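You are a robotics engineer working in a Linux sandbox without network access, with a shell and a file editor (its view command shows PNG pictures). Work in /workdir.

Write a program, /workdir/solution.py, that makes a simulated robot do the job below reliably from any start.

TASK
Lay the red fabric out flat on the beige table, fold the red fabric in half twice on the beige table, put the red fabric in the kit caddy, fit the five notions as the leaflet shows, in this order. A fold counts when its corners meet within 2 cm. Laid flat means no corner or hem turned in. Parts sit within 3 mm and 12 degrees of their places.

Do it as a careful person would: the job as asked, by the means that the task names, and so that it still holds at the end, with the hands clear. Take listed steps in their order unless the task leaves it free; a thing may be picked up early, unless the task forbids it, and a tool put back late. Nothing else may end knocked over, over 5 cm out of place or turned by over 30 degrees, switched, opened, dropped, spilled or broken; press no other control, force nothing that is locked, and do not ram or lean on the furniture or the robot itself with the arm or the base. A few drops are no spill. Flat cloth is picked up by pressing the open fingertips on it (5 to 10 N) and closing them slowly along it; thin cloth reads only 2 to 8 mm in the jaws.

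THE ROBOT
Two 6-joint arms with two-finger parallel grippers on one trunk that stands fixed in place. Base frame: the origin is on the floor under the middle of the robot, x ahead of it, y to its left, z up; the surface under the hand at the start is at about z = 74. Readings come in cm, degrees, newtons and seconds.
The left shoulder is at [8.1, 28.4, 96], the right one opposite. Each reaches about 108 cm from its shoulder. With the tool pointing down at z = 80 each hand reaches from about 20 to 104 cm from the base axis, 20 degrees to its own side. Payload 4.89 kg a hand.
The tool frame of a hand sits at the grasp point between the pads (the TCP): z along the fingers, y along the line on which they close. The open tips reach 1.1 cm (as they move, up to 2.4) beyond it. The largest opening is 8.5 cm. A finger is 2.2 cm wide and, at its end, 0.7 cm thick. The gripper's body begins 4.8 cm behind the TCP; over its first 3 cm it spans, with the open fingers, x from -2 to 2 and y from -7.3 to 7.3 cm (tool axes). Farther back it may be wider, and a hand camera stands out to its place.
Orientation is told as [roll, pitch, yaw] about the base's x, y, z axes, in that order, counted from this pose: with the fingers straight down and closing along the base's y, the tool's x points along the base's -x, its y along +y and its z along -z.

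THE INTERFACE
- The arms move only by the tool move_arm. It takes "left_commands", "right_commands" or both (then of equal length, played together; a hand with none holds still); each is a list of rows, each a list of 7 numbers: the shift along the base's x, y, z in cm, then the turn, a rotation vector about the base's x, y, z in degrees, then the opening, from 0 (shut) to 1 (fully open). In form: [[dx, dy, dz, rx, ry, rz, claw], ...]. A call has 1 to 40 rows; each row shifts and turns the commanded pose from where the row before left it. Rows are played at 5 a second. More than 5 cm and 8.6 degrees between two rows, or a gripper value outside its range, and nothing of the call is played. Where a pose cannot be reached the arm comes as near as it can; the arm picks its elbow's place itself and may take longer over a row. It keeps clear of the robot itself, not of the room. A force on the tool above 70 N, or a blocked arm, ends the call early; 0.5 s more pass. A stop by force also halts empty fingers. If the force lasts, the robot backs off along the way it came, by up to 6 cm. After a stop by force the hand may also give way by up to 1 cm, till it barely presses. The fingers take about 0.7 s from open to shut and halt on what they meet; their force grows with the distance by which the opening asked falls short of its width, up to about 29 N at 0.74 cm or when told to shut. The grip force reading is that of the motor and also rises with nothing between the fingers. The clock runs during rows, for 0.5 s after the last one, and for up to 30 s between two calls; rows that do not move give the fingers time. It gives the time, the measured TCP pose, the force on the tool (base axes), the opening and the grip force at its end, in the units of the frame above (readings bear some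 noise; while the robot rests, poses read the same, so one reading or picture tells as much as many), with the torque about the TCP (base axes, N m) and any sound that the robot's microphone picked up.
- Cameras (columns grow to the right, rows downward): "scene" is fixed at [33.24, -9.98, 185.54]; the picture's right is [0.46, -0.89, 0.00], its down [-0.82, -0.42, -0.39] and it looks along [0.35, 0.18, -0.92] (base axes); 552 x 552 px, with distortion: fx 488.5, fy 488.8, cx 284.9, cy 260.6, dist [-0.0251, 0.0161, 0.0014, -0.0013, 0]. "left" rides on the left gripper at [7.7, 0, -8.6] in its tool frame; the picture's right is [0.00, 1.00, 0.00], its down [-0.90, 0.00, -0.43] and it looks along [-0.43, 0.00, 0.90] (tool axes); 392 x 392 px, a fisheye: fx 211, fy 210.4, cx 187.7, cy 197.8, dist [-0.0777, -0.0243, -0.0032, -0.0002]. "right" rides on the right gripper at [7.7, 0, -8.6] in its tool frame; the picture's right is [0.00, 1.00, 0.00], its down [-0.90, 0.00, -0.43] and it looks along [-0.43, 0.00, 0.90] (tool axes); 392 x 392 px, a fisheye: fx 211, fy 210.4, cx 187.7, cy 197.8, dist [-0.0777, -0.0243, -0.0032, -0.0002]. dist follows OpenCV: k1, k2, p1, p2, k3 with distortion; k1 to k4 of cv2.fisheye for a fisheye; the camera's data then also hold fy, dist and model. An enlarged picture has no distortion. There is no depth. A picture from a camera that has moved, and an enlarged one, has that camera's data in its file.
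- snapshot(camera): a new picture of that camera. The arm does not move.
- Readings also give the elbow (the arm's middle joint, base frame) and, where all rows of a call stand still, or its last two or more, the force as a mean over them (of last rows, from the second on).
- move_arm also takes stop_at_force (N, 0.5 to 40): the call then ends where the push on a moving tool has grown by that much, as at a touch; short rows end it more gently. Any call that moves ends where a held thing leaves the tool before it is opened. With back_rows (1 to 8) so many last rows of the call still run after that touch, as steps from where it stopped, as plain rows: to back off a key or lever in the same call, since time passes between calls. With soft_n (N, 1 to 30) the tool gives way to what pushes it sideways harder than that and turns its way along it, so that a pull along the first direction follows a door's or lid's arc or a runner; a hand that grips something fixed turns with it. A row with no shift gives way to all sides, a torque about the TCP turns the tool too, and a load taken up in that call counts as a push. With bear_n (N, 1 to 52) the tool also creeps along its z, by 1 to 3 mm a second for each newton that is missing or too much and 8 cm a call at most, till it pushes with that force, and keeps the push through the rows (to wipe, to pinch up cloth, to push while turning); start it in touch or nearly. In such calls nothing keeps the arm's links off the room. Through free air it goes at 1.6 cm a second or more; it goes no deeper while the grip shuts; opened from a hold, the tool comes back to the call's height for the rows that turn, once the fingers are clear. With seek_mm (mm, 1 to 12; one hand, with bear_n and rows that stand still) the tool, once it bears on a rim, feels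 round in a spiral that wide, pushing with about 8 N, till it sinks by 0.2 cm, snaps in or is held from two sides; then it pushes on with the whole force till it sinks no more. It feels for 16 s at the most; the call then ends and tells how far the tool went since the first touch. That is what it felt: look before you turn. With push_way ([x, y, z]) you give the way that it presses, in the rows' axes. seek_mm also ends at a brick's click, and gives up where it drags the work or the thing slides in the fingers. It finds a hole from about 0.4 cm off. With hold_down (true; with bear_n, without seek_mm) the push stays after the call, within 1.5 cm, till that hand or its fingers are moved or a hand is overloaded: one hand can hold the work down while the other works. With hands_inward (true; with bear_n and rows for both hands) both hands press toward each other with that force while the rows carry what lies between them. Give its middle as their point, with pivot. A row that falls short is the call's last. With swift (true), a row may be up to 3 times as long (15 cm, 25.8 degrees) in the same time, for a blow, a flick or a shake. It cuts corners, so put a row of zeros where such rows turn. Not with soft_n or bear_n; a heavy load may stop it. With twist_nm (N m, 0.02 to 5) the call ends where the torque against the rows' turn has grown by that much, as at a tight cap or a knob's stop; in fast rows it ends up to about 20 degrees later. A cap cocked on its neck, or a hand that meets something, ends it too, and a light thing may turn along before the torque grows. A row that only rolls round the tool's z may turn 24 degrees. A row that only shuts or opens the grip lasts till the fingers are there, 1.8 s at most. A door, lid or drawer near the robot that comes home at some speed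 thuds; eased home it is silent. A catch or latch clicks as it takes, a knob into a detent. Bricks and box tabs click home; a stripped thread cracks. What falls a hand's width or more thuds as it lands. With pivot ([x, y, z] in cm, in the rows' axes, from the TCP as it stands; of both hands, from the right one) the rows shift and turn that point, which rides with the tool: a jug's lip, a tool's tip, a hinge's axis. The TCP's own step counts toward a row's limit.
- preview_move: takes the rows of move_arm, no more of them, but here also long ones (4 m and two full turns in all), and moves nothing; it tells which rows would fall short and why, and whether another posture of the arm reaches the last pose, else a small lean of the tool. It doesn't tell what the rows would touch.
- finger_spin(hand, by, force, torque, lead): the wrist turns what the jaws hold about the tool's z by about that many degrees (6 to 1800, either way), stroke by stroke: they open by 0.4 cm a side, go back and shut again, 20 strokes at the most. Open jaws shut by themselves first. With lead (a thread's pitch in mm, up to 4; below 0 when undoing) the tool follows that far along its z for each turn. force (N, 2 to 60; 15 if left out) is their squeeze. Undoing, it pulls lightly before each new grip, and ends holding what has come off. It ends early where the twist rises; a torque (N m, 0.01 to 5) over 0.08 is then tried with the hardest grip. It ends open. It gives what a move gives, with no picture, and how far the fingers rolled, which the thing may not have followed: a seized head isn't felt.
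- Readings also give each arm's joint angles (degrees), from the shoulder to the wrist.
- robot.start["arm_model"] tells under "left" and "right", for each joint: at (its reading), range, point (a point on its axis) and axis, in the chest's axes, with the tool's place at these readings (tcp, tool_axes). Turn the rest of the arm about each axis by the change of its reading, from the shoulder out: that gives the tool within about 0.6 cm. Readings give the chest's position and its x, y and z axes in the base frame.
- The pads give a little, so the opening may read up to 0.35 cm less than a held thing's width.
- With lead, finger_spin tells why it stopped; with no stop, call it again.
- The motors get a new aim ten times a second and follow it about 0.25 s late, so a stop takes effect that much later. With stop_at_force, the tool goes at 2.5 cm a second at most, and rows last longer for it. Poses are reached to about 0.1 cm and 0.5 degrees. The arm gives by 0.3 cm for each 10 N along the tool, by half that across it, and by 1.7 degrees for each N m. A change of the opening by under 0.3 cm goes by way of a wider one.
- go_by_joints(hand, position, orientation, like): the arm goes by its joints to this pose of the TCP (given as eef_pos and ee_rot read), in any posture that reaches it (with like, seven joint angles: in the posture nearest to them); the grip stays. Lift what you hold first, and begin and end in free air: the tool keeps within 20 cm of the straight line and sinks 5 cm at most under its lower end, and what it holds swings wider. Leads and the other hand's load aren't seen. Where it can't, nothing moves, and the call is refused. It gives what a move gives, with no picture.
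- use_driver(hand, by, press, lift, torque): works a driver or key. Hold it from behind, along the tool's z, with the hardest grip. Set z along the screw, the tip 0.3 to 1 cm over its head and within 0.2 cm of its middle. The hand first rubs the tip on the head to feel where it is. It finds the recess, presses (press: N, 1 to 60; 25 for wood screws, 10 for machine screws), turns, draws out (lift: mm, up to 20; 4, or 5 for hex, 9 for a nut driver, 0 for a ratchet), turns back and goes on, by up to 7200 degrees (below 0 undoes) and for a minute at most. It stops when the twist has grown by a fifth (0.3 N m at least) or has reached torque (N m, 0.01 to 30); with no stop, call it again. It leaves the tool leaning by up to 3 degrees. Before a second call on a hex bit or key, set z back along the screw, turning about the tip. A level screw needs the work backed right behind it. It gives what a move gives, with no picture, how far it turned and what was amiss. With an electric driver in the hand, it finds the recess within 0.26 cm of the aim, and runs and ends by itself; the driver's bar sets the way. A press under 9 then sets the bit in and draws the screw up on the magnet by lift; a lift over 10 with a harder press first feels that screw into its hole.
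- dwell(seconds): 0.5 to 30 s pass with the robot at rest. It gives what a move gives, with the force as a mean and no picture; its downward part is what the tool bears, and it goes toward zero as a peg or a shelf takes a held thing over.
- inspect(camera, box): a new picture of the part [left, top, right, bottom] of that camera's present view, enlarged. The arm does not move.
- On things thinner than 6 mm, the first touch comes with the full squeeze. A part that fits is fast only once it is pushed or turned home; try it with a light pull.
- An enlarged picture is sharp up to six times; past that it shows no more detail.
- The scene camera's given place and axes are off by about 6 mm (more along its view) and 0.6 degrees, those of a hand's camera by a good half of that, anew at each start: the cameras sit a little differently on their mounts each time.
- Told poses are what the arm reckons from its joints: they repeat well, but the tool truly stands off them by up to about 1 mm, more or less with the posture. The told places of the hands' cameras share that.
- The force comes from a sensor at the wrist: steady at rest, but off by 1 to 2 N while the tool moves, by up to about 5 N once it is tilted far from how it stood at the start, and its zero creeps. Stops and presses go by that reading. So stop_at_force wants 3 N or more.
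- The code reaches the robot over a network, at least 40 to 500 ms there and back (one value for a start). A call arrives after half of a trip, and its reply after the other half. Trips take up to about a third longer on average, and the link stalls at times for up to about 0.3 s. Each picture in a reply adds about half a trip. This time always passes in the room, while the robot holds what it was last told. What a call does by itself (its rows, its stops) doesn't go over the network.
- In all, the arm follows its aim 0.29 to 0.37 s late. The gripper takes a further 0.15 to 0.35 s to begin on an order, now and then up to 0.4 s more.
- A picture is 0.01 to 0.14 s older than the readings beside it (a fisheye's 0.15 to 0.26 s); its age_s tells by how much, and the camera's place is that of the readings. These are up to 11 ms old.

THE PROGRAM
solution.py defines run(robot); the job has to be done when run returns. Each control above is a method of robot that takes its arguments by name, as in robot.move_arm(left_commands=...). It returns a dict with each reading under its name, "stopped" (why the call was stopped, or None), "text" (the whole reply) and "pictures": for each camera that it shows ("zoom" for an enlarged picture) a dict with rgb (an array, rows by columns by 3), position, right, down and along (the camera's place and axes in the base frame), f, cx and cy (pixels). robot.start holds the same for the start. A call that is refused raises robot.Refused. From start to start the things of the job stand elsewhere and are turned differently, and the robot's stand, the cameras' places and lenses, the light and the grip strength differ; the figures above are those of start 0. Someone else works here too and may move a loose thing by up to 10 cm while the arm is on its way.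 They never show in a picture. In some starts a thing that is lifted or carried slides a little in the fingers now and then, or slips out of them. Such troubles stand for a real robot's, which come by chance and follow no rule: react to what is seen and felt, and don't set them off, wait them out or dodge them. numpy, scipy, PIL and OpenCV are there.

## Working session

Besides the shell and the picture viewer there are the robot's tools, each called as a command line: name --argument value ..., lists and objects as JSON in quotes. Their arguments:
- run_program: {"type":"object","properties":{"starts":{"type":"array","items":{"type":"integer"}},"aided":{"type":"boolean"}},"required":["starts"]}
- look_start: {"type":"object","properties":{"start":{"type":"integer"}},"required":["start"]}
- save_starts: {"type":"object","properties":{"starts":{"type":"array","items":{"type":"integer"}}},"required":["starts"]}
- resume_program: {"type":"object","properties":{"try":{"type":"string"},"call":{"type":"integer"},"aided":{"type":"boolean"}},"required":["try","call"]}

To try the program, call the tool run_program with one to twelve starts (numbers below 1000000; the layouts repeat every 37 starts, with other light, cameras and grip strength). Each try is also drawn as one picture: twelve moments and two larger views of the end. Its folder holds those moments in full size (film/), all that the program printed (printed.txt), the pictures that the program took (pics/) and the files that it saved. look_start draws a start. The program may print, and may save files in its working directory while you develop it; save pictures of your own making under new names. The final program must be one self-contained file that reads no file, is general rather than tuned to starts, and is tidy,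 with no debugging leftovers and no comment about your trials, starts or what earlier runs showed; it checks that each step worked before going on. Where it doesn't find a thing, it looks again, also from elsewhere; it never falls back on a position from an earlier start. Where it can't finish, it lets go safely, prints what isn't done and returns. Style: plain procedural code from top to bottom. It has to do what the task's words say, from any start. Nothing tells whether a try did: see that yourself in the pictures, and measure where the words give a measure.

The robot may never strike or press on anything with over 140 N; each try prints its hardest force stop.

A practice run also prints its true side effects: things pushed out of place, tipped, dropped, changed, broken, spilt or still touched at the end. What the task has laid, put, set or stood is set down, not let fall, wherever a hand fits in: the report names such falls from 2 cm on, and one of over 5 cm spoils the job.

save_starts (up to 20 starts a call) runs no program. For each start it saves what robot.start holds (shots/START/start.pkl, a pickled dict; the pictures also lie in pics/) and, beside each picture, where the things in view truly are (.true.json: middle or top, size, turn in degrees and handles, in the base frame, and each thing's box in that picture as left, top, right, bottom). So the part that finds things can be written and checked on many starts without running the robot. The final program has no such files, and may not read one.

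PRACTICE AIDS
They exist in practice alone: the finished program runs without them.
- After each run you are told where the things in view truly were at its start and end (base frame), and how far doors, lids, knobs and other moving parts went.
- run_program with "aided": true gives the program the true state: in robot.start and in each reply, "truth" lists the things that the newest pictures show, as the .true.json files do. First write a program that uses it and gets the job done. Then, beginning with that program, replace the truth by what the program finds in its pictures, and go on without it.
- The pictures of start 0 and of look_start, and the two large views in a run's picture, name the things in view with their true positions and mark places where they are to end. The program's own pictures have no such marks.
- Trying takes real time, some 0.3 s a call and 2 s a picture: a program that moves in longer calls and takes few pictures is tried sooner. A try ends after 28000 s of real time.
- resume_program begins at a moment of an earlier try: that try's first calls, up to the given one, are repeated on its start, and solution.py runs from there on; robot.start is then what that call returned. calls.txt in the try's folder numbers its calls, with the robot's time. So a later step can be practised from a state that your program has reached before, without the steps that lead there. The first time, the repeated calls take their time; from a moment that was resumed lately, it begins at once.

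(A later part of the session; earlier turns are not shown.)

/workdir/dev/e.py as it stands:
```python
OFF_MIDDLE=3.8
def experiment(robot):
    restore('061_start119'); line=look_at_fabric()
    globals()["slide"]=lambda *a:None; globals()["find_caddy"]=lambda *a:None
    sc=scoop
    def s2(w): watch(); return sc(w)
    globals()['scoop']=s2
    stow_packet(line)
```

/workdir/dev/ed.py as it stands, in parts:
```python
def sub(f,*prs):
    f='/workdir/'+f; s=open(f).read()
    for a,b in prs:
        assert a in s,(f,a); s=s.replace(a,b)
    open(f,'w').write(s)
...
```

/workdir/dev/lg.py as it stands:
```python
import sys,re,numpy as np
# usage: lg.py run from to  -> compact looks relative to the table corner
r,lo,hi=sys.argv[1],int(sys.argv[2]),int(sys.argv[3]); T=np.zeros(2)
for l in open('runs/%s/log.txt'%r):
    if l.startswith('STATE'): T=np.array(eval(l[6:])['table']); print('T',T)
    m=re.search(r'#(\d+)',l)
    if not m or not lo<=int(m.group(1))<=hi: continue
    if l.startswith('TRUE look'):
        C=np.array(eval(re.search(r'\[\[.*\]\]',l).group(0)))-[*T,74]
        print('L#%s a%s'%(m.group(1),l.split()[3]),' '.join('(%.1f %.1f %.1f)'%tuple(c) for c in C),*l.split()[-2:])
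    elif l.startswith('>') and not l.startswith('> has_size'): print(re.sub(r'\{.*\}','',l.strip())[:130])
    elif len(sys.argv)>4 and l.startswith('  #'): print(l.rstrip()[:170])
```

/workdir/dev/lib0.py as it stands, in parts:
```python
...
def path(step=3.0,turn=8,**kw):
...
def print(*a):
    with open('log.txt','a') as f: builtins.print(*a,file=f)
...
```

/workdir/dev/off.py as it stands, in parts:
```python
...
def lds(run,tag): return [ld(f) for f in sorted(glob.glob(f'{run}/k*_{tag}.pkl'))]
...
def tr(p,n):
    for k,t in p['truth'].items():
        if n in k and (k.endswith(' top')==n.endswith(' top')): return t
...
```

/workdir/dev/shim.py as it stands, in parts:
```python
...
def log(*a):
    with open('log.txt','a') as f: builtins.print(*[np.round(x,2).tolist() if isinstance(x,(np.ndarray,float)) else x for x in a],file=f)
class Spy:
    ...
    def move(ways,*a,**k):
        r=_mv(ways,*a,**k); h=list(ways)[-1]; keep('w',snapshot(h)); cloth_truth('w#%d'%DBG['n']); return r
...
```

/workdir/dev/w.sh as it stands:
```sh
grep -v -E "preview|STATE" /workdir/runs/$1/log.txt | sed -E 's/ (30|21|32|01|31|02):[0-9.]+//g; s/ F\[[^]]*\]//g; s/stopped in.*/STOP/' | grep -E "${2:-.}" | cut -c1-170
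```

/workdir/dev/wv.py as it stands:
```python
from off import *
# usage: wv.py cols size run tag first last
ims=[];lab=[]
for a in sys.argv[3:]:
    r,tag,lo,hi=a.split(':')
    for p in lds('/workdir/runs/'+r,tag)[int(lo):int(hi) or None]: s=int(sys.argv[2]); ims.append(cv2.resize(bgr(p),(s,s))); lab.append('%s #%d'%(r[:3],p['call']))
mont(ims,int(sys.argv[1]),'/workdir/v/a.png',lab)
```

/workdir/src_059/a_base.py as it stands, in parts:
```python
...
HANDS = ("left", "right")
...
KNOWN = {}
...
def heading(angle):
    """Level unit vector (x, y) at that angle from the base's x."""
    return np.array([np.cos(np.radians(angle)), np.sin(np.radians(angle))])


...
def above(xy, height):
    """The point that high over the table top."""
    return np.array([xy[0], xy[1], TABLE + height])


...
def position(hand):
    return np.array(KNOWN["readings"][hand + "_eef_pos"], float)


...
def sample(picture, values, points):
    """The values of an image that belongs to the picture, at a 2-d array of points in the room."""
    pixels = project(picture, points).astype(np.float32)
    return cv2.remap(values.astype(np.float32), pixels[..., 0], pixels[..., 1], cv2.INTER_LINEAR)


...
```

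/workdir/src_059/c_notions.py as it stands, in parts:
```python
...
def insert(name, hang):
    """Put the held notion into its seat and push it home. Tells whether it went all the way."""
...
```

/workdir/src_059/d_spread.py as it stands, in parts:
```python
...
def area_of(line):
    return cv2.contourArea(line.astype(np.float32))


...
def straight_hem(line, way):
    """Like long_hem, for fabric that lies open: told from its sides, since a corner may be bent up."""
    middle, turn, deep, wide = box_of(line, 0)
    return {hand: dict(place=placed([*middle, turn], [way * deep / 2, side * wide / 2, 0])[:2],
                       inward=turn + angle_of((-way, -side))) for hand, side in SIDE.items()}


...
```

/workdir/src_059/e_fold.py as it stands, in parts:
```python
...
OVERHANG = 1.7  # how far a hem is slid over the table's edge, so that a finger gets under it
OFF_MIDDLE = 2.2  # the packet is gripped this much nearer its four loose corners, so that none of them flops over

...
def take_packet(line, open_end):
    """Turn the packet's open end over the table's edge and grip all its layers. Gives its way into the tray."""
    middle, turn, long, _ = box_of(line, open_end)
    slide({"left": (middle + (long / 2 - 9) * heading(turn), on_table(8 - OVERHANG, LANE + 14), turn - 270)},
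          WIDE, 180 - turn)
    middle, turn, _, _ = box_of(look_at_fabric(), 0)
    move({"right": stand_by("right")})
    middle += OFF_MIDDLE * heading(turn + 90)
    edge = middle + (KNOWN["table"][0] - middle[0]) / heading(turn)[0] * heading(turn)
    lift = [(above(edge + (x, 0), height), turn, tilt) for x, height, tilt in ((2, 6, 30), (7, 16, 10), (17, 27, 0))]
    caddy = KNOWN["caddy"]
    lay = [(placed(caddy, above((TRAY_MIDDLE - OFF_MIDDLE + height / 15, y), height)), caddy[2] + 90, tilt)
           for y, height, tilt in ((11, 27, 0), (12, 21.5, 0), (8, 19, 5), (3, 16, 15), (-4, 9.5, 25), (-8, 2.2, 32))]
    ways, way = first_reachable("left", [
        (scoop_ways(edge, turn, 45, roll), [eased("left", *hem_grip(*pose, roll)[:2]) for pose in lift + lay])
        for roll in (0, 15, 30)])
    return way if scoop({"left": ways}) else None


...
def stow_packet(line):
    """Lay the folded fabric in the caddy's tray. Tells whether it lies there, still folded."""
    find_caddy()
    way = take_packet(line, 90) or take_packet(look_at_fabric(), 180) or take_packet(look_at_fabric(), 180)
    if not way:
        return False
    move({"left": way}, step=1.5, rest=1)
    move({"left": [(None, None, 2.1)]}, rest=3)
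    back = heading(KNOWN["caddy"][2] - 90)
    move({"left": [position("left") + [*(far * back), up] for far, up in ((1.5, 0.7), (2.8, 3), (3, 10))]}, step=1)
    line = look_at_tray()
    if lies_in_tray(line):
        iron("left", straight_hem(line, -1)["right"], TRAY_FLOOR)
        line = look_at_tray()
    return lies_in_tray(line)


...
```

View /workdir/v/a.png

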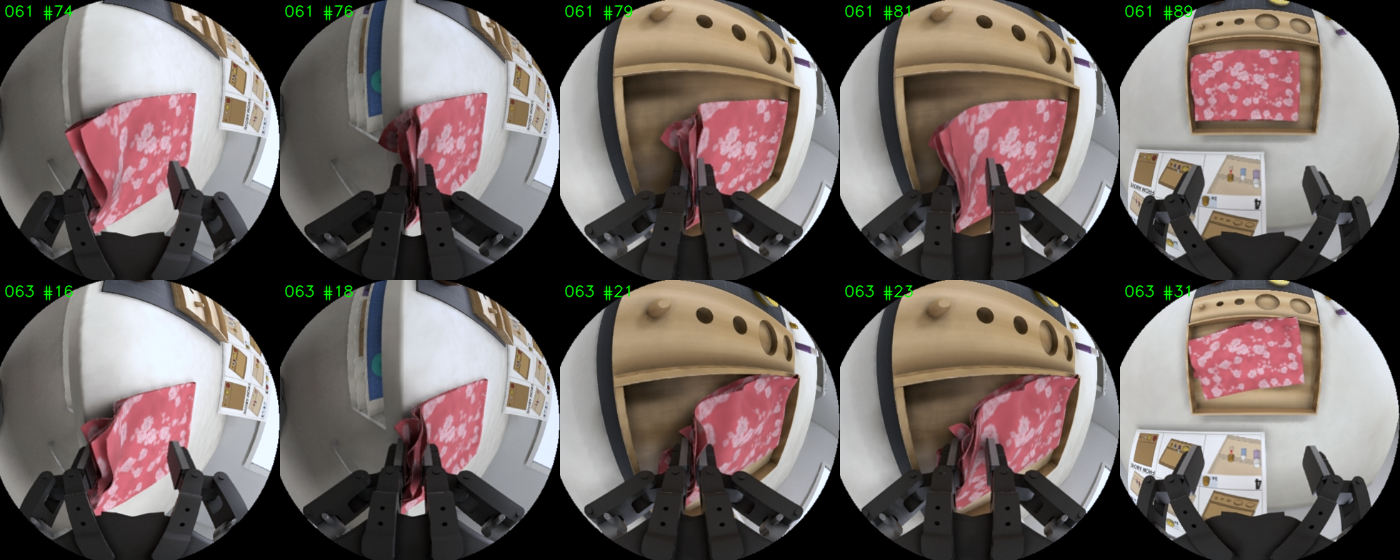

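```bash
cd /workdir && for s in 74 76 77 78 79 82 83 85 86 87 89 90; do python3 dev/lg.py 055_start$s 0 2000 | grep -E "^L|scoop" | tail -4 | grep -v scoop | sed -n '1p;2p' | cut -d' ' -f3-14 | tr '\n' '|'; echo; done
cat > /tmp/p.py <<'E'
import sys; sys.path.insert(0,'dev')
from ed import *
sub('src/e_fold.py',
('OFF_MIDDLE = 2.2','OFF_MIDDLE = 3.2'),('height / 15','height / 6'),
('''    move({"left": [(None, None, 2.1)]}, rest=3)
    back = heading(KNOWN["caddy"][2] - 90)
    move({"left": [position("left") + [*(far * back), up] for far, up in ((1.5, 0.7), (2.8, 3), (3, 10))]}, step=1)
''','''    back = heading(KNOWN["caddy"][2] - 90)
    move({"left": [(position("left") + [*(-0.8 * back), 0.5], None, 4.0)]}, rest=3)
    move({"left": [position("left") + [*(far * back), up] for far, up in ((1.5, 0.7), (2.8, 3), (3, 10))]}, step=1)
'''))
E
python3 /tmp/p.py; sed -i '/^OFF_MIDDLE/d' dev/e.py; bash dev/b.sh
```

```text
(-1.9 49.1 0.2) (-2.2 49.4 -0.4) (-1.9 48.8 -0.1) (-2.3 49.0 0.0)|(24.7 64.7 1.5) (24.9 63.7 1.1) (25.5 64.0 1.3) (25.0 64.3 1.4)|
(-2.0 49.4 0.8) (-2.2 49.2 -0.5) (-1.9 49.4 -0.3) (-2.7 49.1 0.2)|(24.4 63.9 2.2) (24.9 63.5 1.1) (24.7 63.7 1.2) (24.9 63.2 1.7)|
(-2.2 49.1 0.1) (-2.2 49.7 -0.9) (-2.6 48.7 -0.2) (-2.4 49.3 0.0)|(24.9 63.4 1.8) (24.7 63.1 1.1) (25.6 63.1 1.7) (24.8 63.3 1.8)|
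(-1.6 49.3 0.5) (-2.2 49.3 -0.1) (-2.0 49.5 0.0) (-2.4 49.0 0.2)|(24.9 64.4 1.8) (25.3 63.6 1.5) (25.1 63.7 1.5) (25.5 63.7 1.7)|
(-2.1 49.4 0.2) (-2.3 49.5 -1.1) (-2.2 49.1 -0.3) (-2.3 48.6 -0.3)|(24.8 63.7 2.0) (25.1 63.0 1.1) (25.4 63.3 1.7) (25.8 63.3 1.7)|
(-1.6 49.3 0.5) (-1.6 49.4 -0.3) (-1.3 49.6 -0.1) (-2.4 49.4 0.4)|(24.8 64.1 1.7) (25.0 64.0 1.1) (24.9 64.2 1.2) (25.0 63.2 1.6)|
(-2.7 49.5 -0.2) (-1.8 48.7 0.0) (-2.0 49.3 -0.9) (-1.4 49.1 0.2)|(24.9 63.6 1.1) (25.8 64.0 1.3) (25.4 63.7 1.1) (24.8 65.1 1.3)|
(-1.2 49.1 0.1) (-2.2 48.7 -0.9) (-2.7 48.7 -0.2) (-1.7 48.9 0.0)|(24.8 64.7 1.4) (25.5 63.6 1.1) (25.3 63.2 1.8) (25.0 64.3 1.4)|
(-1.6 49.1 0.2) (-1.7 49.4 -1.0) (-1.9 49.3 -0.9) (-1.5 49.1 -0.2)|(25.0 64.3 1.7) (24.9 63.7 1.1) (24.9 63.4 1.2) (25.1 64.1 1.4)|
(-2.1 49.2 0.1) (-1.8 49.4 -0.6) (-2.0 48.6 -0.2) (-2.0 49.3 0.0)|(24.9 64.6 1.7) (25.4 63.9 1.1) (26.0 64.0 1.8) (25.0 64.6 1.6)|
(-1.3 49.2 0.6) (-1.9 49.7 -0.4) (-1.7 48.8 -0.2) (-0.9 48.0 0.4)|(25.0 65.2 2.7) (24.8 63.5 1.1) (25.3 63.9 1.3) (25.7 65.3 2.2)|
(-2.0 49.4 -0.6) (-2.2 48.6 -1.0) (-2.3 49.6 -0.3) (-1.9 49.6 -0.8)|(25.3 63.5 1.4) (26.0 63.5 1.4) (24.9 63.7 1.8) (25.3 63.3 1.2)|
```

resume_program --try "059_start119" --call 260 --aided true

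```text
start 119: the program ran to its end; ended at 614 s after 44 calls; force stops 0; side effects: none; picture: runs/064_start119/film.png
truly, at the start (base frame, cm): red fabric middle [64.7, -17.1, 76.2], its own corners [[71.7, -20.7, 76.1], [62.6, -6.5, 75.9], [66.2, -20.0, 78.2], [62.7, -33.9, 74.1]], 20% lying open; beige table top [86.5, 27.0, 74.0], turned 90.0 degrees; kit caddy top [75.3, 30.0, 75.1], turned -90.0 degrees; fabric glue pen middle [57.6, 51.7, 77.6], turned 114.0 degrees; round tape measure middle [50.8, 35.8, 75.4], turned -90.0 degrees; brass thimble middle [52.3, 49.6, 75.1], turned 129.0 degrees; pincushion middle [48.6, 20.6, 76.3], turned -22.0 degrees; chalk liner middle [45.7, 44.4, 77.3], turned 100.0 degrees; black class mat middle [66.0, 30.0, 74.1], turned -90.0 degrees; kit caddy middle [71.2, 30.0, 76.0], turned -90.0 degrees
truly, at the end (base frame, cm): red fabric middle [75.8, 28.4, 75.6], its own corners [[68.2, 18.6, 75.3], [70.9, 17.5, 75.1], [69.5, 17.4, 75.3], [68.6, 17.5, 75.2]], 25% lying open; beige table top [86.5, 27.0, 74.0], turned 90.0 degrees; kit caddy top [75.3, 29.9, 75.1], turned -90.0 degrees; fabric glue pen middle [57.6, 51.7, 77.6], turned 114.0 degrees; round tape measure middle [50.8, 35.8, 75.4], turned -90.0 degrees; brass thimble middle [52.3, 49.6, 75.1], turned 129.0 degrees; pincushion middle [48.6, 20.6, 76.3], turned -22.0 degrees; chalk liner middle [45.7, 44.4, 77.3], turned 100.0 degrees; kit caddy middle [71.2, 29.9, 76.0], turned -90.0 degrees; black class mat middle [66.0, 30.0, 74.1], turned -90.0 degrees; leaflet middle [101.1, 11.4, 87.3], turned -90.0 degrees
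```

```bash
cd /workdir && bash dev/w.sh 064_start119 "^(TRUE|>|real|Trace|.*Error)" | uniq -f2 | tail -n +3; python3 dev/wv.py 5 280 064_start119:w:1:5 064_start119:fab:-1:0
```

```text
TRUE w#16 [[42.1, 4.0, 77.0], [42.0, 3.4, 75.0], [41.7, 3.8, 76.5], [41.4, 3.9, 76.6]] 0.25 77.8
TRUE w#18 [[42.0, 3.6, 77.9], [42.1, 2.2, 74.5], [41.6, 3.4, 77.7], [41.4, 3.6, 78.2]] 0.25 78.2
> scoop #18 t570 {'left': ['..', '..']} -> True 
TRUE w#22 [[68.7, 20.8, 79.6], [70.4, 20.1, 76.5], [69.4, 20.3, 79.7], [68.9, 20.5, 80.0]] 0.23 80.0
TRUE w#24 [[68.5, 19.8, 78.8], [70.0, 19.7, 75.9], [69.3, 19.1, 79.0], [68.7, 19.0, 79.2]] 0.24 79.3
TRUE w#26 [[68.4, 18.7, 76.9], [70.0, 18.4, 75.1], [69.3, 17.8, 76.8], [68.6, 17.7, 76.9]] 0.25 77.5
TRUE look#32 area 351 [[68.4, 18.7, 76.9], [70.0, 18.4, 75.1], [69.3, 17.8, 76.8], [68.6, 17.7, 76.9]] 0.25 77.5
> has_size #32 t598 .. 23.0 15.0 -> True [[23.31, 15.87], [88.99, 22.57, 15.05], 350.82]
> lies_in_tray #32 t598 .. -> True 
TRUE w#34 [[68.5, 18.8, 75.6], [70.4, 18.0, 75.1], [69.6, 17.8, 75.3], [68.8, 17.8, 75.3]] 0.25 77.5
TRUE w#36 [[68.6, 18.6, 75.4], [70.7, 17.9, 75.1], [69.8, 17.9, 75.3], [69.1, 17.7, 75.5]] 0.25 77.1
TRUE w#38 [[68.2, 18.6, 75.1], [70.8, 17.5, 75.1], [69.5, 17.5, 75.1], [68.7, 17.5, 75.1]] 0.25 77.5
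TRUE w#40 [[68.2, 18.6, 75.3], [70.9, 17.5, 75.1], [69.5, 17.4, 75.3], [68.6, 17.5, 75.2]] 0.25 77.5
TRUE look#44 area 346 [[68.2, 18.6, 75.3], [70.9, 17.5, 75.1], [69.5, 17.4, 75.3], [68.6, 17.5, 75.2]] 0.25 77.5
> has_size #44 t613 .. 23.0 15.0 -> True [[23.43, 15.64], [87.65, 22.43, 14.9], 345.84]
> lies_in_tray #44 t613 .. -> True 
real 131.57 sim 612.9
```

View /workdir/v/a.png

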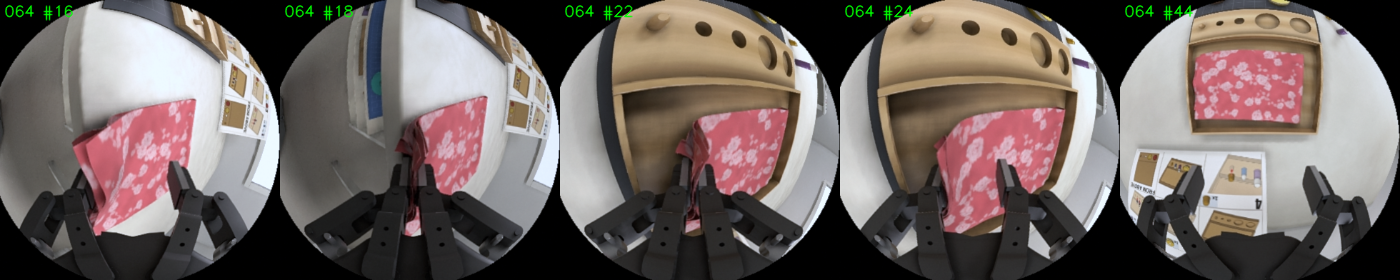

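```bash
cd /workdir && cat > /tmp/p.py <<'E'
import sys; sys.path.insert(0,'dev')
from ed import *
sub('src/e_fold.py',
('OFF_MIDDLE = 3.2','OFF_MIDDLE = 3.9'),('height / 6','(height - 1) / 4'),('(-8, 2.2, 32)','(-7.3, 2.2, 32)'))
E
python3 /tmp/p.py; bash dev/b.sh
```

```text
(no output)
```

resume_program --try "059_start119" --call 260 --aided true

```text
start 119: the program ran to its end; ended at 615 s after 44 calls; force stops 0; side effects: none; picture: runs/065_start119/film.png
truly, at the start (base frame, cm): red fabric middle [64.7, -17.1, 76.2], its own corners [[71.7, -20.7, 76.1], [62.6, -6.5, 75.9], [66.2, -20.0, 78.2], [62.7, -33.9, 74.1]], 20% lying open; beige table top [86.5, 27.0, 74.0], turned 90.0 degrees; kit caddy top [75.3, 30.0, 75.1], turned -90.0 degrees; fabric glue pen middle [57.6, 51.7, 77.6], turned 114.0 degrees; round tape measure middle [50.8, 35.8, 75.4], turned -90.0 degrees; brass thimble middle [52.3, 49.6, 75.1], turned 129.0 degrees; pincushion middle [48.6, 20.6, 76.3], turned -22.0 degrees; chalk liner middle [45.7, 44.4, 77.3], turned 100.0 degrees; black class mat middle [66.0, 30.0, 74.1], turned -90.0 degrees; kit caddy middle [71.2, 30.0, 76.0], turned -90.0 degrees
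truly, at the end (base frame, cm): red fabric middle [76.3, 29.4, 75.4], its own corners [[67.7, 20.2, 75.8], [68.1, 19.2, 75.1], [68.2, 19.6, 75.6], [67.8, 19.4, 75.7]], 26% lying open; beige table top [86.5, 27.0, 74.0], turned 90.0 degrees; kit caddy top [75.4, 30.0, 75.1], turned -90.0 degrees; fabric glue pen middle [57.6, 51.7, 77.6], turned 114.0 degrees; round tape measure middle [50.8, 35.8, 75.4], turned -90.0 degrees; brass thimble middle [52.3, 49.6, 75.1], turned 129.0 degrees; pincushion middle [48.6, 20.6, 76.3], turned -22.0 degrees; chalk liner middle [45.7, 44.4, 77.3], turned 100.0 degrees; kit caddy middle [71.2, 30.0, 76.0], turned -90.0 degrees; black class mat middle [66.0, 30.0, 74.1], turned -90.0 degrees; leaflet middle [101.1, 11.4, 87.3], turned -90.0 degrees
```

```bash
cd /workdir && bash dev/w.sh 065_start119 "^(TRUE|>|real|Trace|.*Error)" | uniq -f2 | tail -n +3; python3 dev/wv.py 5 280 065_start119:w:1:5 065_start119:fab:-1:0
```

```text
TRUE w#14 [[41.4, 4.2, 74.0], [41.5, 3.9, 72.1], [41.0, 4.0, 73.5], [40.8, 4.1, 73.5]] 0.26 75.7
TRUE w#16 [[44.1, 3.4, 78.7], [42.8, 3.5, 76.3], [43.1, 3.4, 78.3], [43.3, 3.5, 78.8]] 0.25 78.8
TRUE w#18 [[41.9, 3.7, 77.1], [41.4, 3.7, 76.2], [41.8, 3.7, 76.9], [41.5, 3.8, 77.3]] 0.26 77.3
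> scoop #18 t570 {'left': ['..', '..']} -> True 
TRUE w#22 [[68.7, 21.4, 79.1], [68.9, 20.7, 78.4], [68.9, 21.0, 78.7], [68.8, 20.8, 79.3]] 0.25 79.3
TRUE w#24 [[68.1, 20.8, 78.3], [68.7, 19.9, 77.8], [68.6, 20.3, 78.1], [68.2, 20.1, 78.3]] 0.26 78.7
TRUE w#26 [[67.7, 20.2, 75.9], [68.2, 19.2, 75.1], [68.2, 19.6, 75.7], [67.8, 19.4, 75.9]] 0.26 76.8
TRUE look#32 area 347 [[67.7, 20.2, 75.9], [68.2, 19.2, 75.1], [68.2, 19.6, 75.7], [67.8, 19.4, 75.9]] 0.26 76.8
> has_size #32 t599 .. 23.0 15.0 -> True [[23.2, 15.67], [82.51, 22.38, 15.08], 347.17]
> lies_in_tray #32 t599 .. -> True 
TRUE w#34 [[67.7, 20.2, 75.9], [68.2, 19.2, 75.1], [68.2, 19.6, 75.7], [67.8, 19.4, 75.9]] 0.26 76.8
TRUE w#36 [[67.7, 20.1, 75.6], [68.2, 19.2, 75.1], [68.3, 19.6, 75.3], [67.8, 19.4, 75.4]] 0.26 76.8
TRUE w#38 [[67.7, 20.1, 75.3], [68.2, 19.2, 75.1], [68.2, 19.6, 75.2], [67.8, 19.4, 75.2]] 0.26 76.7
TRUE w#40 [[67.7, 20.2, 75.8], [68.1, 19.2, 75.1], [68.2, 19.6, 75.6], [67.8, 19.4, 75.7]] 0.26 76.7
TRUE look#44 area 347 [[67.7, 20.2, 75.8], [68.1, 19.2, 75.1], [68.2, 19.6, 75.6], [67.8, 19.4, 75.7]] 0.26 76.7
> has_size #44 t614 .. 23.0 15.0 -> True [[23.19, 15.66], [82.47, 22.35, 15.06], 346.81]
> lies_in_tray #44 t614 .. -> True 
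real 172.91 sim 614.0
```

View /workdir/v/a.png

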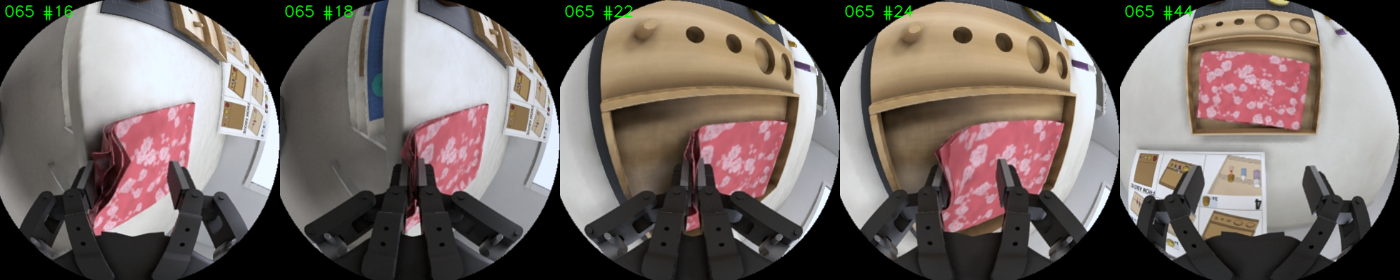

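```bash
cd /workdir && sed -i 's|(height - 1) / 4|(height - 1) / 5.3|' src/e_fold.py && cat > dev/tx.py <<'E'
from off import *
SZ=float(sys.argv[1]) if len(sys.argv)>1 else 6
def print_at(picture, corner, near, far, height):
    long, short = sorted((heading(corner["inward"] + turn) for turn in (-45, 45)), key=lambda way: abs(way[0]))
    steps = np.arange(near, far, 0.1)
    points = above(corner["place"], height) + steps[:, None, None] * [*long, 0] + steps[:, None] * [*short, 0]
    red, green, _ = cv2.split(sample(picture, picture["rgb"], points))
    return cv2.GaussianBlur(green / (red + 5), (0, 0), 1.5), points
def track(picture,corner,ref,height):
    im,pts=print_at(picture,corner,-4,SZ+4.5,height); m=cv2.matchTemplate(im[5:,5:],ref,cv2.TM_CCOEFF_NORMED)
    return pts[np.unravel_index(m.argmax(),m.shape)][:2],m.max()
def TC(p): return np.array(tr(p,'red fabric')['own_corners'])
E=[]
for run in sorted(glob.glob('/workdir/runs/0[45]5_*')):
    P=[p for p in sorted(lds(run,'fab'),key=lambda p:p['call']) if p['line'] is not None]; L=open(run+'/log.txt').read()
    import re
    flats=[int(x) for x in re.findall(r'> spread_fabric #(\d+)',L)]
    if not flats: continue
    KNOWN['table']=np.array(P[-1]['known']['table'])
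    F=[p for p in P if p['call']==flats[-1]][0]; ref={}; idx={}; off={}
    for way in (1,-1):
        for h,c in straight_hem(F['line'],way).items():
            ref[way,h]=print_at(F,c,0.5,SZ+0.5,0.2)[0]; idx[way,h]=np.linalg.norm(TC(F)[:,:2]-c['place'],axis=1).argmin()
    P=[p for p in P if p['call']>flats[-1]]; s=run[-11:]
    strip=[p for p in P if 600<area_of(p['line'])<800 and p['line'][:,1].min()>KNOWN['table'][1]+2]; pk=[p for p in P if area_of(p['line'])<420 and p['line'][:,0].min()>KNOWN['table'][0]+5]
    tb=[p for p in pk if p['line'][:,1].mean()<KNOWN['table'][1]+55]; ty=[p for p in pk if p['line'][:,1].mean()>KNOWN['table'][1]+55]
    jobs=[(strip[-1],1,h,(-1,h),0.4) for h in HANDS if strip]+[(p,1,'left',(1,'right'),0.9) for p in tb[-1:]]+[(p,-1,'right',(1,'right'),1.9) for p in ty[-1:]]
    for p,way,h,k,z in jobs:
        c=straight_hem(p['line'],way)[h]; q,sc=track(p,c,ref[k],z); e=(q-TC(p)[idx[k],:2])*np.sign(heading(c['inward'])); s+=' | %4.1f %4.1f s%.2f'%(*e,sc); E.append(e)
    print(s)
E=np.array(E); print(np.median(E,0),E.std(0))
E
python3 dev/tx.py 5
```

```text
045_start39 |  0.7 -0.4 s0.97 |  0.5 -0.4 s0.98 | -0.0  0.4 s0.98 |  0.1  0.2 s0.98
045_start40 |  0.5 -0.8 s0.97 |  0.2 -0.1 s0.98 |  0.1  0.0 s0.98 |  0.3  0.2 s0.98
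045_start43 |  0.8  0.0 s0.98 |  0.6 -0.3 s0.99 |  0.2  0.4 s0.98 | -0.1  0.4 s0.95
045_start44 |  0.6 -0.1 s0.98 |  0.4 -0.5 s0.92 |  0.1  0.0 s0.92 | -0.0 -0.2 s0.93
045_start45 |  0.2  0.4 s0.97 |  0.3 -0.2 s0.96 |  0.3 -0.1 s0.99 |  0.2 -0.0 s0.97
045_start47 |  0.5 -0.3 s0.98 |  0.7 -0.2 s0.98 | -0.1  0.0 s0.96 | -0.1 -0.1 s0.96
045_start51 |  0.6 -0.3 s0.98 |  0.3 -0.3 s0.98 | -0.1  0.2 s0.98 | -0.1  0.2 s0.96
045_start52 |  0.0 -0.5 s0.97 |  0.3 -0.5 s0.98 | -1.9 -2.0 s0.87 | -1.9 -1.7 s0.95
045_start54 |  0.3 -0.1 s0.95 |  0.4 -0.4 s0.94 |  0.1  0.5 s0.97 |  0.2  0.3 s0.97
045_start55 |  0.9 -0.0 s0.98 |  0.5 -0.0 s0.97 | -0.0 -0.1 s0.98 | -0.0  0.1 s0.97
045_start56 |  0.2  0.3 s0.97 | -2.6 -2.7 s0.75 | -0.1  0.3 s0.98 | -0.0  0.3 s0.98
055_start74 |  0.5 -0.4 s0.99 |  0.5  0.2 s0.98 | -0.1  0.1 s0.99 |  0.0  0.1 s0.98
055_start76 |  0.6 -0.2 s0.98 |  0.2  0.2 s0.99 | -0.1  0.2 s0.99 | -0.1  0.1 s0.99
055_start77 |  0.3 -0.0 s0.99 |  0.6 -0.0 s0.96 |  0.2 -0.0 s0.99 |  0.2  0.0 s0.99
055_start78 |  0.4 -0.0 s0.98 |  0.4 -0.5 s0.98 | -0.3  0.0 s0.99 | -0.1 -0.1 s0.97
055_start79 |  1.0  0.1 s0.98 |  0.9 -0.1 s0.98 |  0.3  0.4 s0.99 | -0.1  0.1 s0.98
055_start82 |  0.7 -0.3 s0.98 |  0.3  0.1 s0.98 | -0.1  0.1 s0.99 |  0.0  0.0 s0.98
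055_start83 |  0.3 -0.3 s0.94 |  0.7 -0.2 s0.99 | -0.5  0.1 s0.91 | -0.3  0.0 s0.96
055_start85 |  0.3  0.2 s0.98 |  0.7 -0.5 s0.98 | -0.3  0.3 s0.98 | -0.1  0.3 s0.98
055_start86 |  0.9 -0.1 s0.98 |  0.6 -0.4 s0.97 | -0.0  0.3 s0.99 | -0.0  0.1 s0.98
055_start87 |  0.4 -0.1 s0.99 |  0.4 -0.4 s0.98 | -0.0  0.2 s0.99 | -0.3  0.2 s0.98
055_start89 |  0.6 -0.3 s0.99 | -1.2 -1.0 s0.99 | -0.1 -0.3 s0.99 | -0.2 -0.1 s0.97
055_start90 |  0.8 -0.2 s0.96 |  0.6 -0.3 s0.96 |  0.2  0.5 s0.99 |  0.2  0.1 s0.98
[ 0.2  -0.02] [0.55 0.47]
```

```bash
cd /workdir && cat > /tmp/t.py <<'E'
s=open('dev/tx.py').read()
s=s.replace("E.append(e)","""E.append(e); a=print_at(F,straight_hem(F['line'],k[0])[k[1]],0.3,3.3,0.2)[0]; b=print_at(p,dict(c,place=q),0.1,3.5,z)[0]; m=cv2.matchTemplate(b,a,cv2.TM_CCOEFF_NORMED).max(); s+=' t%.2f sd%.2f'%(m,a.std())
        if np.abs(e).max()>1.1 or m<0.8:
            for pp,cc,zz in ((F,straight_hem(F['line'],k[0])[k[1]],0.2),(p,dict(c,place=q),z)):
                im=cv2.resize(sample(pp,pp['rgb'],print_at(pp,cc,-3,7,zz)[1])[...,::-1].astype(np.uint8),(200,200),interpolation=cv2.INTER_CUBIC); cv2.circle(im,(60,60),2,(0,0,0),-1); IM.append(im); LB.append(run[-2:]+' %.1f %.2f'%(np.abs(e).max(),m))""").replace('E=[]','E=[];IM=[];LB=[]').replace('    print(s)','')+"\nmont(IM[:36],6,'/workdir/v/a.png',LB[:36]); print(len(IM))"
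open('dev/tx2.py','w').write(s)
E
python3 /tmp/t.py; python3 dev/tx2.py 5
```

```text
[ 0.2  -0.02] [0.55 0.47]
12
```

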